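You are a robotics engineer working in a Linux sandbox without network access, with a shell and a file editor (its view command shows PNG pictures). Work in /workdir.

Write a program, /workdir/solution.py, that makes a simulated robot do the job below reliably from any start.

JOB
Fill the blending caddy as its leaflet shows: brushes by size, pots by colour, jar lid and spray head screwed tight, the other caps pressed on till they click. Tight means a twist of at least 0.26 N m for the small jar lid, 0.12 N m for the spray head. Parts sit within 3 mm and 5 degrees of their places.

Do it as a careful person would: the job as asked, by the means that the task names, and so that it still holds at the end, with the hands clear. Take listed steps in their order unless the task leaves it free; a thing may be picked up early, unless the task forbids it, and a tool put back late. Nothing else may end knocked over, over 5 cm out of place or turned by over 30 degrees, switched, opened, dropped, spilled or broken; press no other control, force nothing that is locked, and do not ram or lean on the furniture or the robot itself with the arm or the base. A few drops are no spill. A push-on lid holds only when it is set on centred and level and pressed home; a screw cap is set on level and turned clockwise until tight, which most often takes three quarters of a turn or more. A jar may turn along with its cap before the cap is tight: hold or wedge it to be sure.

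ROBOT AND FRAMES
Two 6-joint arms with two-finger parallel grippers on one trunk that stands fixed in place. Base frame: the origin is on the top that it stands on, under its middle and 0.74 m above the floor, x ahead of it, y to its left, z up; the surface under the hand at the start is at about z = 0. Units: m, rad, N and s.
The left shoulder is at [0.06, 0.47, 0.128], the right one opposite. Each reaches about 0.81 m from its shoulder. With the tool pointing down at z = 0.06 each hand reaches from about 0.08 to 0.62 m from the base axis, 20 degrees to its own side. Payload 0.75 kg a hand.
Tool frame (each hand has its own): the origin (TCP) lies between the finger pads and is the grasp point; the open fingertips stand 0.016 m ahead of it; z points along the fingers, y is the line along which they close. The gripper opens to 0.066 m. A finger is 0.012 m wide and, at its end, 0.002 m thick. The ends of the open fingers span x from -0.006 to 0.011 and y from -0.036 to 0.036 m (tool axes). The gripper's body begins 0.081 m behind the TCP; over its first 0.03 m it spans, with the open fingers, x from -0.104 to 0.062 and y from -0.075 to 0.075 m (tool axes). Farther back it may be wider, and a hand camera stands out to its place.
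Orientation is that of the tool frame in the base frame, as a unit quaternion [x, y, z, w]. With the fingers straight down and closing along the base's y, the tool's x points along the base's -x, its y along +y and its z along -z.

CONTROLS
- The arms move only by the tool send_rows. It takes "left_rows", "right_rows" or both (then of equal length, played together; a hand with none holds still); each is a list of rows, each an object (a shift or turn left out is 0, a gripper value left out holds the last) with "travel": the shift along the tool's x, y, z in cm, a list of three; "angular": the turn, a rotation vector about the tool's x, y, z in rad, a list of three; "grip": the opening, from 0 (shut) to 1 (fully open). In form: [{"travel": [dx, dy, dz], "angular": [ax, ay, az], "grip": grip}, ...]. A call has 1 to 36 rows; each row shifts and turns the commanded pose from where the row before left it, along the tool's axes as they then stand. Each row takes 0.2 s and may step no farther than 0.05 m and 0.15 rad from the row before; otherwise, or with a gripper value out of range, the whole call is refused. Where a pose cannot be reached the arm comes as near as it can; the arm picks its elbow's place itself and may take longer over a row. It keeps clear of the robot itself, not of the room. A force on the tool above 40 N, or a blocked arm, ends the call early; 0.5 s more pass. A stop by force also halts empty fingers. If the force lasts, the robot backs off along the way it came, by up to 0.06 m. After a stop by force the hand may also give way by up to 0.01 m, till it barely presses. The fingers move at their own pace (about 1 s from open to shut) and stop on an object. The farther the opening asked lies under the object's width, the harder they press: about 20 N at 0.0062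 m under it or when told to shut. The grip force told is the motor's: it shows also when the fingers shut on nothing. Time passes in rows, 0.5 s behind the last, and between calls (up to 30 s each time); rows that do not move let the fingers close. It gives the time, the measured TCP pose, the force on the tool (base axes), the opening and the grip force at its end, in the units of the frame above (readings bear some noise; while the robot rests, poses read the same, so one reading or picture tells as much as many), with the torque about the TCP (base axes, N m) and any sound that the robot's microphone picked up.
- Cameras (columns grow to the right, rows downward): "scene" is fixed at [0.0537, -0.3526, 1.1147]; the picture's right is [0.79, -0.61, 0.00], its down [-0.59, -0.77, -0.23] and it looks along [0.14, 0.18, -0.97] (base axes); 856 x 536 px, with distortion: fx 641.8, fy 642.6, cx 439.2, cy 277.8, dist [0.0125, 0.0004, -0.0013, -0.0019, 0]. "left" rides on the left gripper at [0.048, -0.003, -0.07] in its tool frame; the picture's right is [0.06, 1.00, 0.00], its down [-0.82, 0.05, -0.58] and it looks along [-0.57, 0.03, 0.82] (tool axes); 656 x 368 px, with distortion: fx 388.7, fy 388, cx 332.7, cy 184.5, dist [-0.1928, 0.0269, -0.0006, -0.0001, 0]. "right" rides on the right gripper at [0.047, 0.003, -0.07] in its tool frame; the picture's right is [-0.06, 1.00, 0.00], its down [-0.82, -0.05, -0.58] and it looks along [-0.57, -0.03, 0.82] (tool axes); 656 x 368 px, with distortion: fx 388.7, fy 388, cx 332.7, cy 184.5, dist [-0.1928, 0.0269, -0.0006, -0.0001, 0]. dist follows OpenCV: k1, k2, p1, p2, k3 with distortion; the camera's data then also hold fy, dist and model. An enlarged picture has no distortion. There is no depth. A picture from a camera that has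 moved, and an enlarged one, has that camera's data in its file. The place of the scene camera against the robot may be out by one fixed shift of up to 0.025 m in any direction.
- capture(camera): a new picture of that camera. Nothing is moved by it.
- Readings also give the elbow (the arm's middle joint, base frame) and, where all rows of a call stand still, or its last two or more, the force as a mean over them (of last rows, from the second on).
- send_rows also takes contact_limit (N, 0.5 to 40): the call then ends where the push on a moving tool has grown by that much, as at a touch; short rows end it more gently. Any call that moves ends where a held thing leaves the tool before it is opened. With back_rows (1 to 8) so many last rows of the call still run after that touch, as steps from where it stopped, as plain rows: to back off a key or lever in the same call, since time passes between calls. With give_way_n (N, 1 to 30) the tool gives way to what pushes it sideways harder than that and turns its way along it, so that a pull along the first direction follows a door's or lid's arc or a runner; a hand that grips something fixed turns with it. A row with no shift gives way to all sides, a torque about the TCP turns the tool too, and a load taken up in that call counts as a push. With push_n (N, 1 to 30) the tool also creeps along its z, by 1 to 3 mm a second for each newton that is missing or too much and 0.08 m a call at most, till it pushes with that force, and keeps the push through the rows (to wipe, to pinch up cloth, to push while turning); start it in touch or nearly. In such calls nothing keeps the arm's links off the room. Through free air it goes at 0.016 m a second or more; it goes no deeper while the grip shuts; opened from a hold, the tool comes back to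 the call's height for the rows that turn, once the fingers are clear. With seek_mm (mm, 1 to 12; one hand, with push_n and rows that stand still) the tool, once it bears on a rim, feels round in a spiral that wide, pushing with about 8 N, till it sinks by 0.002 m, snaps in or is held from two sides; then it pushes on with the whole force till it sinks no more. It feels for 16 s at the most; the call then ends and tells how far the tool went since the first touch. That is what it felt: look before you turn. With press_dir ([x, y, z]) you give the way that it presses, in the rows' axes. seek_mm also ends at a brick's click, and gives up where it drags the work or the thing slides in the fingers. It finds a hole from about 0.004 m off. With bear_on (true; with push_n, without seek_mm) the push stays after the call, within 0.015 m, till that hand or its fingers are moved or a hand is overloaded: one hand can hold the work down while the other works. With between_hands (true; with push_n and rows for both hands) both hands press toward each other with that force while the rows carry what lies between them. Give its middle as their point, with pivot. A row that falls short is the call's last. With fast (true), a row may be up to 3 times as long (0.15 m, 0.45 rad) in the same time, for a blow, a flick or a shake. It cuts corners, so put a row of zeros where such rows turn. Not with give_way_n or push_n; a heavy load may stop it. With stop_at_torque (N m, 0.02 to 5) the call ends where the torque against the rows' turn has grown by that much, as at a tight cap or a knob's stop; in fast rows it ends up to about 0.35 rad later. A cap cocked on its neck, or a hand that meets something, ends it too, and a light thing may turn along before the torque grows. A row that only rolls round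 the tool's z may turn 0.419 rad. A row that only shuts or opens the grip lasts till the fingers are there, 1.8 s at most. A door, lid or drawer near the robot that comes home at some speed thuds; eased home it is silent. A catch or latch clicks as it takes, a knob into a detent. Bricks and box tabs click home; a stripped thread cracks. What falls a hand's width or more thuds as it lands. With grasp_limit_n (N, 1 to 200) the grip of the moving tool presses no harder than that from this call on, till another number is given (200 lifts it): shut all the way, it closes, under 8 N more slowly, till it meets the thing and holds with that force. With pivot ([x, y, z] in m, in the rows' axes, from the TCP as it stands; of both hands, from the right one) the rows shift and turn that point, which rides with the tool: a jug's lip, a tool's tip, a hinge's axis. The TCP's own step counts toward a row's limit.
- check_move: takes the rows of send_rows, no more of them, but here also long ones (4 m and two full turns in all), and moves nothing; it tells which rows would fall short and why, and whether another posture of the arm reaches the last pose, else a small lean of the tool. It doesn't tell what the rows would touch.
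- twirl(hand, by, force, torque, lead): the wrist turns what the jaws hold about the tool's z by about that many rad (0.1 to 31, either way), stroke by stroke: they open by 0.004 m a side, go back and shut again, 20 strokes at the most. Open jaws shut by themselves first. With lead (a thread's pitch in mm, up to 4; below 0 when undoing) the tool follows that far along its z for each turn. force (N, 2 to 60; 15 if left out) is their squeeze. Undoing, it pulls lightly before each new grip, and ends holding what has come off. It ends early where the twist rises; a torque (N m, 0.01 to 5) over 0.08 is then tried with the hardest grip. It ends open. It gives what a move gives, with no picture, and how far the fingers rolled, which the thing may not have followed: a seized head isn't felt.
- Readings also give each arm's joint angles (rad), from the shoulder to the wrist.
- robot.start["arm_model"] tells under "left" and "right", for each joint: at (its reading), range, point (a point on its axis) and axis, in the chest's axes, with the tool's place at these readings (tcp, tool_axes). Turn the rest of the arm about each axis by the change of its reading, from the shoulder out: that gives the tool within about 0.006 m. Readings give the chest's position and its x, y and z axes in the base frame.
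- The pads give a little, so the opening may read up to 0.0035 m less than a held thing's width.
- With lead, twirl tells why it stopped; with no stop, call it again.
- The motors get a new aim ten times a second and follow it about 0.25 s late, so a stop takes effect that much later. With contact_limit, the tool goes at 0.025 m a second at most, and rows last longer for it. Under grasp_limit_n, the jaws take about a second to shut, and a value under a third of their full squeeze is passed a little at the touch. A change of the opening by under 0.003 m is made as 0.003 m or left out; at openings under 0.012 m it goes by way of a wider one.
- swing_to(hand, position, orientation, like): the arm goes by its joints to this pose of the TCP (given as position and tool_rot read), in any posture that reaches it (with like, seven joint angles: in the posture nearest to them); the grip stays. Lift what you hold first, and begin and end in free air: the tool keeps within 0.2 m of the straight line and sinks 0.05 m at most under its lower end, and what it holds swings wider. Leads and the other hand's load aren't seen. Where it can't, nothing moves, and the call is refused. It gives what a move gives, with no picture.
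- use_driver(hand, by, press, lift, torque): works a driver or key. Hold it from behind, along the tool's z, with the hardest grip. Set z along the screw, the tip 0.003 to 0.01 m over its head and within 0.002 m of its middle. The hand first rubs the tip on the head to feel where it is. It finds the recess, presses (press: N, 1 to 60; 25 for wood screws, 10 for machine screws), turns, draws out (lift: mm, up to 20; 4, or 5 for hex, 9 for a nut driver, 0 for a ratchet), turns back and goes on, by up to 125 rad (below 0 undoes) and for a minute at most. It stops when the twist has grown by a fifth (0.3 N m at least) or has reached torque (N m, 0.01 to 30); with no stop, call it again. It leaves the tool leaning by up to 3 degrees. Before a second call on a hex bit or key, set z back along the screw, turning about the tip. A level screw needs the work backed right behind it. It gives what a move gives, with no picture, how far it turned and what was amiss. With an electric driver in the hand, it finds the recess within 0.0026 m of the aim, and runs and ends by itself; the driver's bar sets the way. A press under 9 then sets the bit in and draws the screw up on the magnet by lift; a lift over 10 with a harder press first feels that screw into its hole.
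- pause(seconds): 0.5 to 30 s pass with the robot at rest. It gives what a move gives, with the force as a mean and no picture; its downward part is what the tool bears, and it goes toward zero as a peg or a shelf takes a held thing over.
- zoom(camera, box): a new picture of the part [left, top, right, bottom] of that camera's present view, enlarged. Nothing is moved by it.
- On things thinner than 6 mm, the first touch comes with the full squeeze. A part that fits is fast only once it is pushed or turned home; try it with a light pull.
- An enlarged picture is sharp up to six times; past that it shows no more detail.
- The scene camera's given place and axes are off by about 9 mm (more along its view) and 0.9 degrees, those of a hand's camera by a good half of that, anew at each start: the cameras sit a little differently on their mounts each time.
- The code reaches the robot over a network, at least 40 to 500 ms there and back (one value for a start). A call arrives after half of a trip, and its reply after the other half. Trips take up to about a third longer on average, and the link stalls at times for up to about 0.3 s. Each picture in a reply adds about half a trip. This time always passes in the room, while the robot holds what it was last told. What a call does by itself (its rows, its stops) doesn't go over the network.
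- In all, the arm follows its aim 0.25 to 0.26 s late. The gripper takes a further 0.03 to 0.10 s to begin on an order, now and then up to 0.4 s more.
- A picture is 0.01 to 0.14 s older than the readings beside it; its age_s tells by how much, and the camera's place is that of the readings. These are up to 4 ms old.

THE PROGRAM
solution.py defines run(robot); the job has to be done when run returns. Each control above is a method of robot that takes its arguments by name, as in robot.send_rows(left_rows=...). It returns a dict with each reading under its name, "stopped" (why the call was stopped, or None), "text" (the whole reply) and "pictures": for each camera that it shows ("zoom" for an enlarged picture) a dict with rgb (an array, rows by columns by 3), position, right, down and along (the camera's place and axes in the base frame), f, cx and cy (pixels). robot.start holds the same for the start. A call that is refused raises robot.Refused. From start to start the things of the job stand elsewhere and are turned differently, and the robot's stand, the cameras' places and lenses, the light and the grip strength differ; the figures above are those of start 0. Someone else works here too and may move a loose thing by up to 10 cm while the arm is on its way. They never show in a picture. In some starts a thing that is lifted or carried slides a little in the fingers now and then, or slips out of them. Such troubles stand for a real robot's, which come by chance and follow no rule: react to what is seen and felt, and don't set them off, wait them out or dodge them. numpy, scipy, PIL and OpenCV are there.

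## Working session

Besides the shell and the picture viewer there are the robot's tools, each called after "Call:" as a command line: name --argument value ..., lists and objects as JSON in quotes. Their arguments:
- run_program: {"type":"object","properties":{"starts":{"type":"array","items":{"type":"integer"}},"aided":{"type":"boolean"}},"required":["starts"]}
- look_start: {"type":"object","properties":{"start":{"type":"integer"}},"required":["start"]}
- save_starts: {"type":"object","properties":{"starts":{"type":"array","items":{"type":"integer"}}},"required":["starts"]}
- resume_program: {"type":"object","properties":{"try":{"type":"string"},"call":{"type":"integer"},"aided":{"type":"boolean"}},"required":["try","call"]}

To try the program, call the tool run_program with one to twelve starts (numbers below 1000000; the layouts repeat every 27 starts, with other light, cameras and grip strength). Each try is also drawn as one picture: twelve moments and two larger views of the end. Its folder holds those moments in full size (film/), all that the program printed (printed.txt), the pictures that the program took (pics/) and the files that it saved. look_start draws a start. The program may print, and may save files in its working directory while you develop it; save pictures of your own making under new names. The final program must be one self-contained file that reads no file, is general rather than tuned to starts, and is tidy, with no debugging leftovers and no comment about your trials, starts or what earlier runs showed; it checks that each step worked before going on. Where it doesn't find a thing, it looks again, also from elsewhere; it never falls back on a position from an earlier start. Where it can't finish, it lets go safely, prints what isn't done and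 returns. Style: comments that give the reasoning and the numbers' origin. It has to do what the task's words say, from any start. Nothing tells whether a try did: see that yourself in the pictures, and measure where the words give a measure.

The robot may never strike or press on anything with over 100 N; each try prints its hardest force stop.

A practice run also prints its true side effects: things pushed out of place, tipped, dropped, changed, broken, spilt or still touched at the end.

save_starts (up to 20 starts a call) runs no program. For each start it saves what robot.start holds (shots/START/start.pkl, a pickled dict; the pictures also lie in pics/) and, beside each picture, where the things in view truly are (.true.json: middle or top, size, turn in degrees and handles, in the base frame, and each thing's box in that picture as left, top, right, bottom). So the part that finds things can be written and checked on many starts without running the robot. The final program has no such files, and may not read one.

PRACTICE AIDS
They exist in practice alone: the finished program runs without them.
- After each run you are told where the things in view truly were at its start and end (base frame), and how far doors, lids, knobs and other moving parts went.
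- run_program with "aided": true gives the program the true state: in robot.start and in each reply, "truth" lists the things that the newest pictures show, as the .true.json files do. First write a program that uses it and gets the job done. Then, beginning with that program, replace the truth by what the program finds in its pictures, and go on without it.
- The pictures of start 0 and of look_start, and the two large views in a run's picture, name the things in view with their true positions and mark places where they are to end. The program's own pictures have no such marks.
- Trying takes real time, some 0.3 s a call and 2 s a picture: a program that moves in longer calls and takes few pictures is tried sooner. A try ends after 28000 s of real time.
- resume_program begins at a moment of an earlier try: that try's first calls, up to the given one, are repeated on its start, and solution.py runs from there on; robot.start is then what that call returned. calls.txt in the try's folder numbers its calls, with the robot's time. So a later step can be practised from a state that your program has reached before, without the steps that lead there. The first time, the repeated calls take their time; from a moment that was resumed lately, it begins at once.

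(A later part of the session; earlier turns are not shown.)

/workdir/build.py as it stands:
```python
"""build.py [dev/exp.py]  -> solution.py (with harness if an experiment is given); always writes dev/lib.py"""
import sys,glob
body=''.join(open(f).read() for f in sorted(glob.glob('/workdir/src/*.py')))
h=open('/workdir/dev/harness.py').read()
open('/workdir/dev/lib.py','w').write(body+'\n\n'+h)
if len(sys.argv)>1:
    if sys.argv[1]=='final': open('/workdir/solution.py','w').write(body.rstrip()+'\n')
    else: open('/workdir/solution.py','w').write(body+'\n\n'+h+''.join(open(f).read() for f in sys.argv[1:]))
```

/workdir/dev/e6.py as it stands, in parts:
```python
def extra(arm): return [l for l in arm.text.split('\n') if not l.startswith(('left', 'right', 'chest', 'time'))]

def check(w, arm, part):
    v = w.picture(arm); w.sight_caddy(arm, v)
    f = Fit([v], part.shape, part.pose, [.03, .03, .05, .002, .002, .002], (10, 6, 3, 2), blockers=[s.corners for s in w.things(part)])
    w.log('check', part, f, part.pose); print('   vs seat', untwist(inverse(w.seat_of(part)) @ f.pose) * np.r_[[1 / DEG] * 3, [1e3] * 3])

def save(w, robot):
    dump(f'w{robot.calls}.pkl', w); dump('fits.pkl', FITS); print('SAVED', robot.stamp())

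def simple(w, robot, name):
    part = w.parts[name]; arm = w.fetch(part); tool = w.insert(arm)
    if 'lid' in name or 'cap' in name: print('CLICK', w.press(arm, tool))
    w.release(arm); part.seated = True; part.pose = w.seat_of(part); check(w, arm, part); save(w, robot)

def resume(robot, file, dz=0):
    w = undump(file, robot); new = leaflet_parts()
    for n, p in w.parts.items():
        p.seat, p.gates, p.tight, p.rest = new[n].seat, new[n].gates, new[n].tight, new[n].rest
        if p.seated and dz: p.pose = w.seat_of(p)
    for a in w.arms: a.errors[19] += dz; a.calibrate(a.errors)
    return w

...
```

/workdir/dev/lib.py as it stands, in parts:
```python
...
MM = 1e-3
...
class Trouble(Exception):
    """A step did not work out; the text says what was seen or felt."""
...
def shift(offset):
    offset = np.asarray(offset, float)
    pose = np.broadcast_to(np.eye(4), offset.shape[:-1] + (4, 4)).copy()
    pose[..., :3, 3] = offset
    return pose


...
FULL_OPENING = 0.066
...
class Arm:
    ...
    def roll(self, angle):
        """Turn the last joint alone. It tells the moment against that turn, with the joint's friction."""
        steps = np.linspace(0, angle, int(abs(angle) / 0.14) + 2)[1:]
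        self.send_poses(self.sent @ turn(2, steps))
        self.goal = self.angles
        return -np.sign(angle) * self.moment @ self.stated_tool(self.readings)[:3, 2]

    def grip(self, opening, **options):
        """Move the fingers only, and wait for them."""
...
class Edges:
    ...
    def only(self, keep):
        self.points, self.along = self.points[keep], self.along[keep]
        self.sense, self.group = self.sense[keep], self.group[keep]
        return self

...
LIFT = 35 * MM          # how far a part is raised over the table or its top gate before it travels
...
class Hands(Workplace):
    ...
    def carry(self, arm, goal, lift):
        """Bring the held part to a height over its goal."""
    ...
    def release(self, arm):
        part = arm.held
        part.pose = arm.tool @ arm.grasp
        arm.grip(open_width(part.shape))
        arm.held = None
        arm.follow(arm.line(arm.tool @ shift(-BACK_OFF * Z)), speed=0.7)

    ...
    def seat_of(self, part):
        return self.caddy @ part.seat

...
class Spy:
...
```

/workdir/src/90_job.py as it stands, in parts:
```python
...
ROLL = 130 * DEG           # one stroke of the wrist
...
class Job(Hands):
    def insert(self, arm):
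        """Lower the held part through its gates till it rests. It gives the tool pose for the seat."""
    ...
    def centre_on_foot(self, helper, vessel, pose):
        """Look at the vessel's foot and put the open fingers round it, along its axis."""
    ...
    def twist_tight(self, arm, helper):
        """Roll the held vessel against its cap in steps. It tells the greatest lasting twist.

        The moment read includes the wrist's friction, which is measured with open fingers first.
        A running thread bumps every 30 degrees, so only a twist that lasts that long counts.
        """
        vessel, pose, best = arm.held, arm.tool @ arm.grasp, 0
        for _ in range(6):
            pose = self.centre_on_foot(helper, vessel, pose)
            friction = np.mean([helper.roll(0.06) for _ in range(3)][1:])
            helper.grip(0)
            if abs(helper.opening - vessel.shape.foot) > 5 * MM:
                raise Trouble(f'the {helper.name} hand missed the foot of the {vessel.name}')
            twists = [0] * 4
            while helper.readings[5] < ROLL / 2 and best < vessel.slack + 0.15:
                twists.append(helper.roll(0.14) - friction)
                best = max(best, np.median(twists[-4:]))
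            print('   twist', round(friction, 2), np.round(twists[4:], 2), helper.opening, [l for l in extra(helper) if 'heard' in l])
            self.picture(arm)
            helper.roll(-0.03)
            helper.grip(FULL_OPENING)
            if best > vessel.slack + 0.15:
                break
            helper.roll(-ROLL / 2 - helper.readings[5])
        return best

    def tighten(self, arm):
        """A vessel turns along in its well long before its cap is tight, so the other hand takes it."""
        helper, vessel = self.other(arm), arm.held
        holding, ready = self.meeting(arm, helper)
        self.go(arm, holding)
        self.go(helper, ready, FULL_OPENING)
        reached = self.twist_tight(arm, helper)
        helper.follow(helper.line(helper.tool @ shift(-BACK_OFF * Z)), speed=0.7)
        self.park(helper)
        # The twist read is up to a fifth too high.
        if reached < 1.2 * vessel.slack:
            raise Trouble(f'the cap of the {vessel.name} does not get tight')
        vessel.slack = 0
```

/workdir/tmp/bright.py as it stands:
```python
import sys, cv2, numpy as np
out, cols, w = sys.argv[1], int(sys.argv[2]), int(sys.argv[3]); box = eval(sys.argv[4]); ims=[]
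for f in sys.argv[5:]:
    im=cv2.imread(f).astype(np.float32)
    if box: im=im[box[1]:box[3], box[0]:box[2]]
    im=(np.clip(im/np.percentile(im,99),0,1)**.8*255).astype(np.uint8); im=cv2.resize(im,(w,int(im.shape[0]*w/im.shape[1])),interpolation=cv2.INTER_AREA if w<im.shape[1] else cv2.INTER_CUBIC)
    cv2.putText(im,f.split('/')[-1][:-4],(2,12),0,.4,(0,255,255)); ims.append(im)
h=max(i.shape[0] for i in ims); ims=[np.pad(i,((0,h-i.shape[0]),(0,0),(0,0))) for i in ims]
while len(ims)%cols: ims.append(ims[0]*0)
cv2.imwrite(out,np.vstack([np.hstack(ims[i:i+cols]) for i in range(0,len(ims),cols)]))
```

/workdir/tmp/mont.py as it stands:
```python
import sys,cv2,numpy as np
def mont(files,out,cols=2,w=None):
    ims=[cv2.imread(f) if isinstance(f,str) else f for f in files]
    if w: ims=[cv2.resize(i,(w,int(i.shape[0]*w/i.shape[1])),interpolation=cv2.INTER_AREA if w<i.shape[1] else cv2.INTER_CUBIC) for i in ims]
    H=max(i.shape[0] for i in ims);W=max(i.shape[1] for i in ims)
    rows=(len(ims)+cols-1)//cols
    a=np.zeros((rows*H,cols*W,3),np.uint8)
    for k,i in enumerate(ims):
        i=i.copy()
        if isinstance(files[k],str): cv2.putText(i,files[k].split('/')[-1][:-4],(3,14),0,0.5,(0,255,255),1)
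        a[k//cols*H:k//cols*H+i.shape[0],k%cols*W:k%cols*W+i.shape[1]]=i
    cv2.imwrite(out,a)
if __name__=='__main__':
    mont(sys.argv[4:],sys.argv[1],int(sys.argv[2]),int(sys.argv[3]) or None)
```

```bash
cd /workdir; grep -v '^   at ' runs/039_start0/printed.txt | cut -c1-200 | head -14; python3 tmp/bright.py tmp/m.png 7 170 "(200,0,480,300)" runs/039_start0/pics/*.png
```

```text
  [0] foot bottle: 63/111 moved [-0.1 -5.8  1.6] turned [ 0.1 -0.  -0.1]
   twist 0.13 [ 0.03  0.    0.01  0.08 -0.04  0.08  0.05  0.03  0.05  0.06  0.04  0.05  0.04  0.04  0.05] 0.035 []
  [1] foot bottle: 103/136 moved [-0.9  3.2  5.5] turned [ 0.2 -0.1 -0.2]
   twist 0.13 [0.   0.13 0.08 0.05 0.05 0.09 0.08 0.05 0.12 0.08 0.1  0.05 0.16 0.13 0.06] 0.0343 []
  [2] foot bottle: 75/139 moved [-1.1 -1.4  1.9] turned [-0.1  0.1  0.1]
   twist 0.1 [0.06 0.06 0.15 0.11 0.1  0.17 0.17 0.19 0.2  0.28 0.31 0.24 0.36 0.43 0.33 0.41] 0.0341 []
  [3] foot bottle: 55/137 moved [-6.1  2.5  2.1] turned [ 0.2 -0.   0.3]
   twist 0.14 [0.3  0.35 0.36 0.37 0.34 0.33 0.31 0.33 0.36 0.34 0.32 0.36 0.24 0.36 0.34] 0.0343 []
  [4] foot bottle: 22/138 moved [ 4.2 14.7  5. ] turned [-0.1  0.1  0.1]
the left arm was stopped: stopped in row 2 (left hand): the held thing left the tool; the commanded pose is now the measured one
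SAVED [c794 p9 sim 1495 real 175 wait 174]
  [5] held bottle : 55/130 moved [-21.3  -4.8   0.2] turned [-2.3 10.9  0.5]
  [6] caddy : 10/18 moved [0.2 0.1 0.1] turned [ 0.  -0.   0.1]
   rests at 0.013652213766145983
```

View /workdir/tmp/m.png

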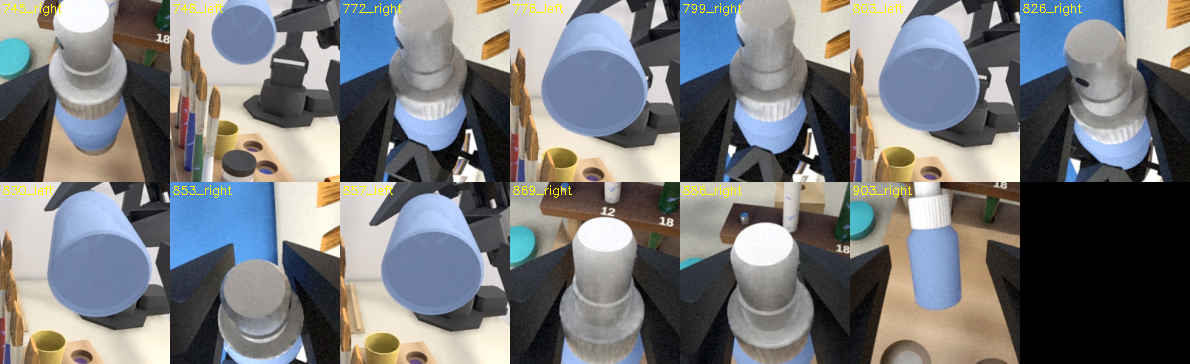

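```bash
cd /workdir
python3 - <<'E'
p='src/90_job.py'; s=open(p).read()
a=s.index("        vessel, pose, best = arm.held"); b=s.index("    def tighten(self")
s=s[:a]+'''        vessel, lasting = arm.held, [0]
        pose = self.centre_on_foot(helper, vessel, arm.tool @ arm.grasp)
        for _ in range(6):
            pose = self.centre_on_foot(helper, vessel, pose)
            friction = np.mean([helper.roll(0.06) for _ in range(3)][1:])
            helper.grip(0)
            if abs(helper.opening - vessel.shape.foot) > 5 * MM:
                raise Trouble(f'the {helper.name} hand missed the foot of the {vessel.name}')
            twists, done = [0, 0], False
            while helper.readings[5] < ROLL / 2 and not done:
                twists.append(helper.roll(0.13) - friction)
                lasting.append(max(np.median(twists[-4:]), min(twists[-2:]) - 0.05))
                # From about 0.15 N m over the twist asked, the cap rolls out of the other hand.
                done = lasting[-1] > vessel.slack + 0.09 or np.sum(np.array(lasting) > vessel.slack + 0.04) > 5
            print('   twist', round(friction, 2), np.round(twists[2:], 2), helper.opening, [l for l in extra(helper) if 'heard' in l])
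            helper.roll(-0.03)
            helper.grip(FULL_OPENING)
            if done:
                break
            helper.roll(-ROLL / 2 - helper.readings[5])
        return max(lasting)

'''+s[b:]
open(p,'w').write(s)
E
cat > dev/e9.py <<'E'
def run(robot):
    robot = Spy(robot, 674); w = resume(robot, '/workdir/runs/036_start0/w674.pkl'); P = w.parts
    try:
        arm = w.right; b = arm.held; b.slack = .12; arm.grasp = arm.grasp @ shift(4 * MM * Z); arm.hold = shift(-4 * MM * Z) @ arm.hold
        w.tighten(arm)
        w.carry(arm, w.seat_of(b), b.gates[0] + LIFT); w.insert(arm); w.release(arm); b.seated = True; b.pose = w.seat_of(b); check(w, arm, b); save(w, robot)
        o = P['overcap']; o.pose = o.pose
        for n in ['overcap', 'purple pot', 'white pot', 'purple lid', 'white lid']:
            try: simple(w, robot, n)
            except Trouble: traceback.print_exc()
            if w.left.held or w.right.held: break
    except Exception: traceback.print_exc()
E
python3 build.py dev/e6.py dev/e9.py
```

```text
(no output)
```

Call:
resume_program --try "036_start0" --call 674

```text
start 0: the program ran to its end; ended at 1763 s after 332 calls; force stops 0; side effects: kit cover is still touched; picture: runs/040_start0/film.png
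truly, at the start (base frame, m): blending caddy middle [0.295, -0.17, 0.045], turned -90.0 degrees; white paint pot middle [0.265, 0.032, 0.022], turned -83.0 degrees; teal paint pot middle [0.208, 0.104, 0.022], turned -146.0 degrees; blue paint pot middle [0.17, 0.043, 0.022], turned -89.0 degrees; purple paint pot middle [0.282, 0.102, 0.022], turned -91.0 degrees; small mist bottle middle [0.459, 0.052, 0.037], turned -173.0 degrees; small retarder jar middle [0.407, 0.203, 0.031], turned -96.0 degrees; rinse cup middle [0.477, -0.259, 0.033], turned -83.0 degrees; brush bridge middle [0.345, -0.355, 0.005], turned 0.0 degrees; white blending brush middle [0.343, -0.514, 0.018], turned 88.0 degrees; green blending brush middle [0.348, -0.411, 0.019], turned 88.0 degrees; blue blending brush middle [0.341, -0.621, 0.02], turned 88.0 degrees; red blending brush middle [0.351, -0.465, 0.021], turned 88.0 degrees; black blending brush middle [0.349, -0.569, 0.021], turned 88.0 degrees; white pot lid middle [0.309, 0.18, 0.006], turned -82.0 degrees; teal pot lid middle [0.357, 0.02, 0.006], turned -90.0 degrees
truly, at the end (base frame, m): blending caddy middle [0.295, -0.17, 0.045], turned -90.0 degrees; white paint pot middle [0.265, 0.032, 0.022], turned -83.0 degrees; teal paint pot middle [0.208, 0.104, 0.022], turned -146.0 degrees; blue paint pot middle [0.17, 0.043, 0.022], turned -89.0 degrees; purple paint pot middle [0.282, 0.102, 0.022], turned -91.0 degrees; small mist bottle middle [0.298, -0.08, 0.049], turned -146.0 degrees; small retarder jar middle [0.297, -0.17, 0.043], turned -166.0 degrees; rinse cup middle [0.298, -0.26, 0.045], turned -23.0 degrees; brush bridge middle [0.37, -0.17, 0.079], turned -90.0 degrees; white blending brush middle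 [0.368, -0.076, 0.116], turned 90.0 degrees; green blending brush middle [0.369, -0.112, 0.117], turned 90.0 degrees; blue blending brush middle [0.369, -0.157, 0.119], turned 90.0 degrees; red blending brush middle [0.37, -0.206, 0.122], turned 91.0 degrees; black blending brush middle [0.366, -0.259, 0.124], turned 90.0 degrees; white pot lid middle [0.309, 0.18, 0.006], turned -82.0 degrees; teal pot lid middle [0.357, 0.02, 0.006], turned -90.0 degrees
 [0.5662 0.6122] [-0.9  1.   3.5]
   at 23.0: lag -0.0 [-0.1027 -0.039 ] [-1.3 -3.   1.9]
   at 21.0: lag 0.7 [-0.0382 -0.1034] [0.  0.9 3.3]
   at 19.0: lag -0.1 [ 0.0944 -0.3538] [0.7 1.7 3.8]
   at 17.0: lag -0.1 [ 0.051  -0.1988] [-0.1  0.3  3.4]
   at 15.0: lag 0.7 [ 0.5935 -0.2454] [-1.   1.5  3.8]
   at 13.0: lag 2.4 [1.204  0.2845] [-0.2  0.5  5.7]
   at 11.0: lag 4.2 [1.1059 0.5238] [-0.7  2.6  6.7]
   rests at 0.0151480316984689
BLOCKED
  [33] held overcap : 59/92 moved [-1.   0.4  0.5] turned [0.7 1.  0.1]
  [34] caddy : 31/32 moved [0.  0.2 0. ] turned [-0.  0. -0.]
   at 35.0: lag 0.3 [-0.7663 -0.0038] [-1.2  2.7  3. ]
   at 33.0: lag 0.0 [0.1932 1.062 ] [-0.9  2.   3.3]
   at 31.0: lag -0.1 [ 0.5795 -0.392 ] [-0.5 -1.9  2. ]
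   at 29.0: lag -1.0 [ 0.3239 -0.4488] [-0.5  1.8  3.1]
   at 27.0: lag -0.1 [ 0.3661 -0.2105] [-0.4 -1.3  2.2]
   at 25.0: lag -0.1 [ 0.6835 -0.5952] [-0.6 -4.4 -0.1]
   at 18.3: lag -1.0 [ 0.6803 -0.4429] [-1.1  0.7  3.4]
   at 16.3: lag 0.4 [ 0.3524 -0.74  ] [0.7 3.4 1.6]
   at 14.3: lag 1.7 [0.7548 0.252 ] [-0.7 -2.7  5.2]
   at 12.3: lag 3.5 [0.9069 0.664 ] [-0.2 -1.1  6. ]
   rests at 0.015777420558972487
BLOCKED
  [35] held overcap : 56/91 moved [ 0.1 -0.6  0.2] turned [-0.9 -0.3 -0.2]
  [36] caddy : 24/24 moved [0.1 0.1 0. ] turned [-0.  0. -0.]
   at 35.0: lag -0.5 [0.8412 0.2856] [ 0.4  8.8 -0.5]
   at 33.0: lag -1.5 [-0.172  -0.8457] [0.9 2.3 0.5]
   at 31.0: lag 0.6 [ 0.9747 -1.251 ] [ 0.4 -9.6  1. ]
   at 29.0: lag 0.9 [-0.1185  0.5596] [0.3 1.3 1.9]
   at 27.0: lag -0.8 [-0.0191  0.0057] [ 0.6 -2.4  1.8]
   at 25.0: lag 0.8 [-0.0344  0.2281] [-1.3 -2.4  2.6]
   at 23.0: lag 0.9 [-0.3427  0.58  ] [-0.4  1.6  4.3]
   at 21.9: lag 0.7 [-0.2298  0.5477] [0.4 0.3 3.3]
   at 19.9: lag 0.0 [ 0.2231 -1.1127] [0.5 1.1 2.8]
   at 17.9: lag -0.0 [-0.4146  0.1412] [-0.4  1.6  2.6]
   at 15.9: lag 0.7 [0.897  0.0395] [1.  0.  4.1]
   at 13.9: lag 2.3 [0.9036 0.034 ] [ 1.1 -2.   4.4]
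   at 11.9: lag 4.1 [0.5013 0.1836] [-0.1 -2.7  5.9]
   rests at 0.01600234016527971
BLOCKED
Traceback (most recent call last):
  File "solution.py", line 1920, in run
    try: simple(w, robot, n)
         ~~~~~~^^^^^^^^^^^^^
  File "solution.py", line 1896, in simple
    part = w.parts[name]; arm = w.fetch(part); tool = w.insert(arm)
                                                      ~~~~~~~~^^^^^
  File "solution.py", line 1638, in insert
    raise Trouble(f'the {part.name} does not go in')
<run_path>.Trouble: the overcap does not go in
```

```bash
cd /workdir; grep -v '^   at ' runs/040_start0/printed.txt | cut -c1-200 | head -70; python3 tmp/mont.py tmp/m.png 4 400 $(ls runs/040_start0/log*{pick,held,check}.jpg | sort | head -16)
```

```text
  [0] foot bottle: 59/102 moved [ 0.3 -6.4  2.2] turned [ 0.1 -0.  -0.1]
  [1] foot bottle: 109/134 moved [0.5 3.9 2.8] turned [ 0.2 -0.1 -0.4]
   twist 0.13 [ 0.02  0.05  0.04 -0.01  0.08  0.05  0.04 -0.01  0.04  0.08  0.01  0.01  0.07  0.08  0.02  0.07  0.02] 0.035 []
  [2] foot bottle: 104/137 moved [-1.7  0.5  3.3] turned [ 0.2 -0.1 -0.1]
   twist 0.13 [ 0.08  0.03 -0.    0.04  0.11  0.05  0.02  0.06  0.17  0.06  0.09  0.11  0.18  0.18  0.14  0.09  0.17] 0.0352 []
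  [3] foot bottle: 97/136 moved [-1.6 -0.7 -0.6] turned [0.1 0.  0.3]
   twist 0.14 [0.1  0.03 0.04 0.07 0.08 0.08 0.06 0.24 0.2  0.26] 0.0352 []
  [4] held bottle : 123/166 moved [-7.6 -2.   1.1] turned [-1.5  5.6  0.1]
  [5] caddy : 25/25 moved [-0.1 -0.   0.1] turned [-0. -0.  0.]
   rests at -0.0016177916944904239
  [6] caddy : 85/86 moved [ 0.1  0.1 -0.1] turned [0.  0.  0.1]
  [7] check bottle: 130/175 moved [-0.2  1.1 -1.7] turned [-0.1 -0.  -0. ]
   vs seat [ 0.0345 -0.068  -0.0001 -1.0931 -0.1773 -1.6871]
SAVED [c777 p6 sim 1464 real 177 wait 176]
fetch overcap right lean -60.0
  [8] pick overcap: 31/109 moved [ 0.6 -0.2 -1.6] turned [ 0.1  1.  -8.7]
   closed 0.0194 [ 0.1641 -0.927  -0.7699]
  [9] held overcap : 55/67 moved [-0.1 -0.8 -3.7] turned [-1.   3.7 -0.3]
  [10] caddy : 13/14 moved [-0.1  0.2 -0. ] turned [-0. -0. -0.]
BLOCKED
  [11] held overcap : 54/67 moved [ 0.2  0.5 -0.5] turned [1.2 0.4 0.3]
  [12] caddy : 7/7 moved [-0.1  0.3 -0. ] turned [-0. -0. -0.]
BLOCKED
  [13] held overcap : 55/73 moved [ 2.3 -0.4 -5.2] turned [-0.8  2.1 -0. ]
  [14] caddy : 5/5 moved [-0.1  0.1 -0. ] turned [-0. -0. -0.]
   rests at 0.021734759497919573
BLOCKED
  [15] held overcap : 55/74 moved [ 0.2 -0.1 -0.2] turned [ 0.1  0.1 -0.4]
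  [16] caddy : 9/9 moved [0.  0.4 0. ] turned [-0. -0.  0.]
   rests at 0.02133018953946199
BLOCKED
  [17] held overcap : 63/89 moved [ 6.6  0.3 -4.4] turned [ 0.7 -4.9 -0.7]
  [18] caddy : 12/12 moved [-0.1  0.3  0. ] turned [-0. -0.  0.]
   rests at 0.016770794658042376
BLOCKED
  [19] held overcap : 57/84 moved [ 0.5  0.8 -0.2] turned [ 1.3 -0.6  0.9]
  [20] caddy : 24/25 moved [-0.2  0.2  0.1] turned [-0.  0. -0.]
   rests at 0.0168280936623173
BLOCKED
  [21] held overcap : 58/88 moved [-0.5 -1.   0.3] turned [-1.5  0.5 -0.3]
  [22] caddy : 25/25 moved [-0.1  0.1  0. ] turned [-0.  0. -0.]
   rests at 0.016786119505093428
BLOCKED
  [23] held overcap : 63/97 moved [ 3.2  0.5 -2.4] turned [ 0.7 -2.5 -0. ]
  [24] caddy : 23/24 moved [-0.   0.3  0. ] turned [-0.  0. -0.]
   rests at 0.014391203552659208
BLOCKED
  [25] held overcap : 57/96 moved [-0.   0.7 -0.1] turned [1.  0.2 0.4]
  [26] caddy : 28/29 moved [-0.1  0.2 -0. ] turned [-0. -0.  0.]
   rests at 0.014396081213494193
BLOCKED
  [27] held overcap : 61/94 moved [-0.9 -0.8  0.9] turned [-1.1  0.5 -0.5]
  [28] caddy : 34/35 moved [-0.1  0.1  0. ] turned [-0. -0.  0.]
   rests at 0.015205020551971205
BLOCKED
  [29] held overcap : 59/94 moved [-0.   1.  -0.2] turned [1.6 0.1 0.5]
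  [30] caddy : 29/29 moved [-0.3  0.4  0. ] turned [-0. -0. -0.]
   rests at 0.015207234388138618
BLOCKED
  [31] held overcap : 58/94 moved [ 0.  -0.9  0.3] turned [-1.5 -0.2 -0.3]
  [32] caddy : 30/30 moved [ 0.  0. -0.] turned [-0. -0.  0.]
   rests at 0.0151480316984689
BLOCKED
  [33] held overcap : 59/92 moved [-1.   0.4  0.5] turned [0.7 1.  0.1]
  [34] caddy : 31/32 moved [0.  0.2 0. ] turned [-0.  0. -0.]
   rests at 0.015777420558972487
BLOCKED
  [35] held overcap : 56/91 moved [ 0.1 -0.6  0.2] turned [-0.9 -0.3 -0.2]
  [36] caddy : 24/24 moved [0.1 0.1 0. ] turned [-0.  0. -0.]
   rests at 0.01600234016527971
```

View /workdir/tmp/m.png

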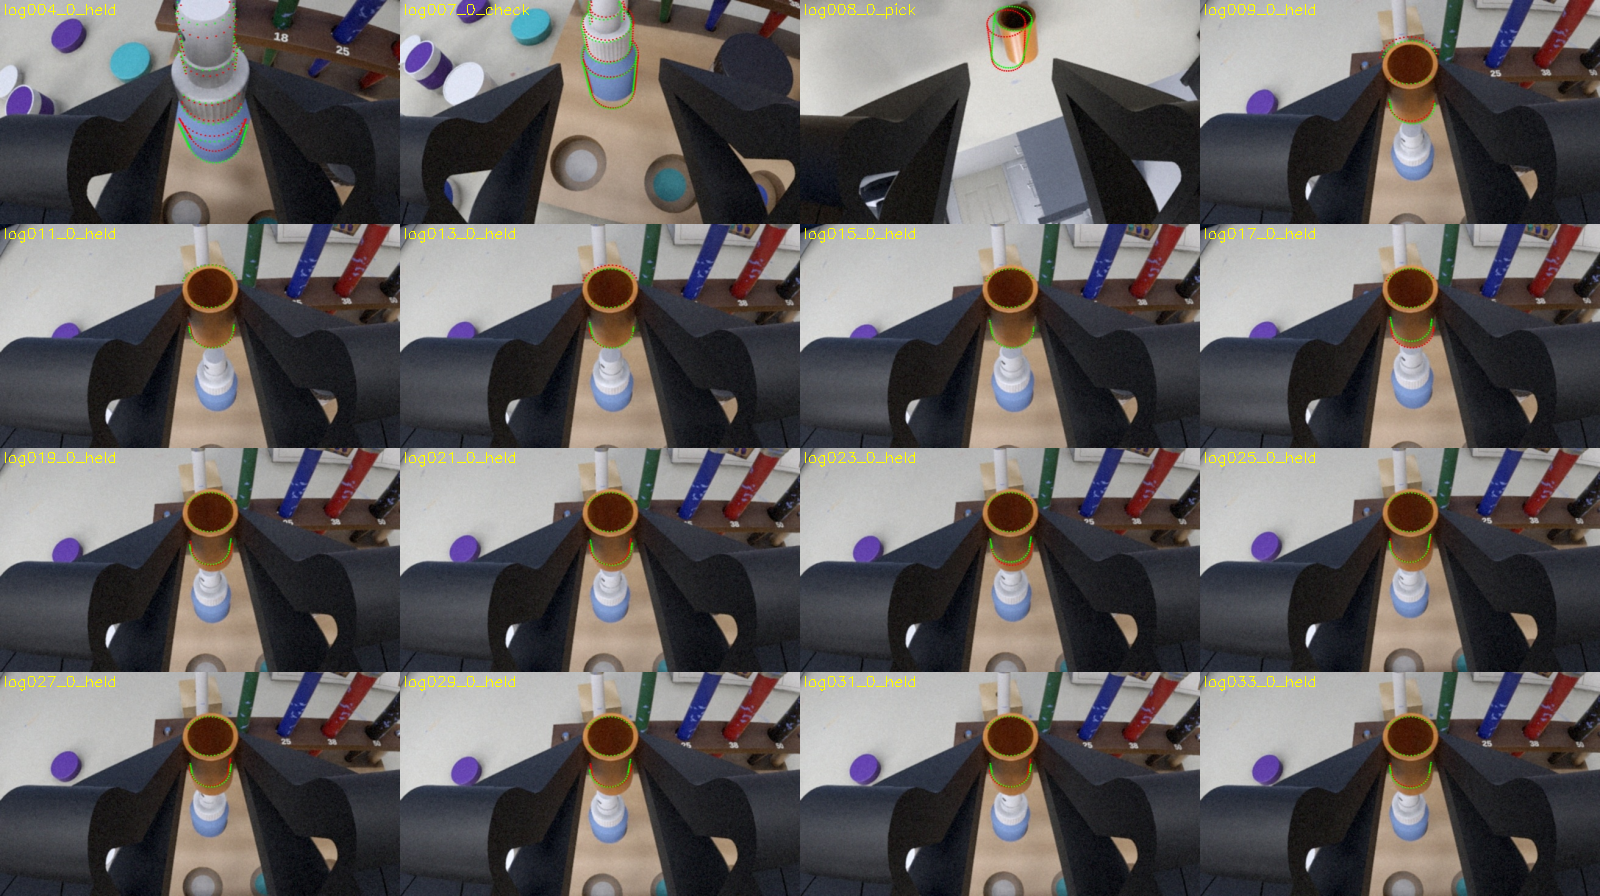

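```bash
cd /workdir; ls; ls runs | tail -5; wc -l src/*.py dev/*.py
```

```text
build.py
dev
pics
runs
shots
solution.py
src
start0
tmp
036_start0
037_start0
038_start0
039_start0
040_start0
   112 src/10_head.py
   305 src/20_arm.py
   257 src/30_view.py
   269 src/40_shapes.py
   157 src/50_space.py
   102 src/60_find.py
   140 src/70_cell.py
   261 src/80_hands.py
   172 src/90_job.py
    31 dev/e1.py
    12 dev/e10.py
    10 dev/e2.py
    59 dev/e3.py
    31 dev/e4.py
    19 dev/e5.py
    27 dev/e6.py
    23 dev/e7.py
    24 dev/e8.py
    12 dev/e9.py
   107 dev/harness.py
  1884 dev/lib.py
    19 dev/s0.py
    16 dev/t_fake.py
  4049 total
```

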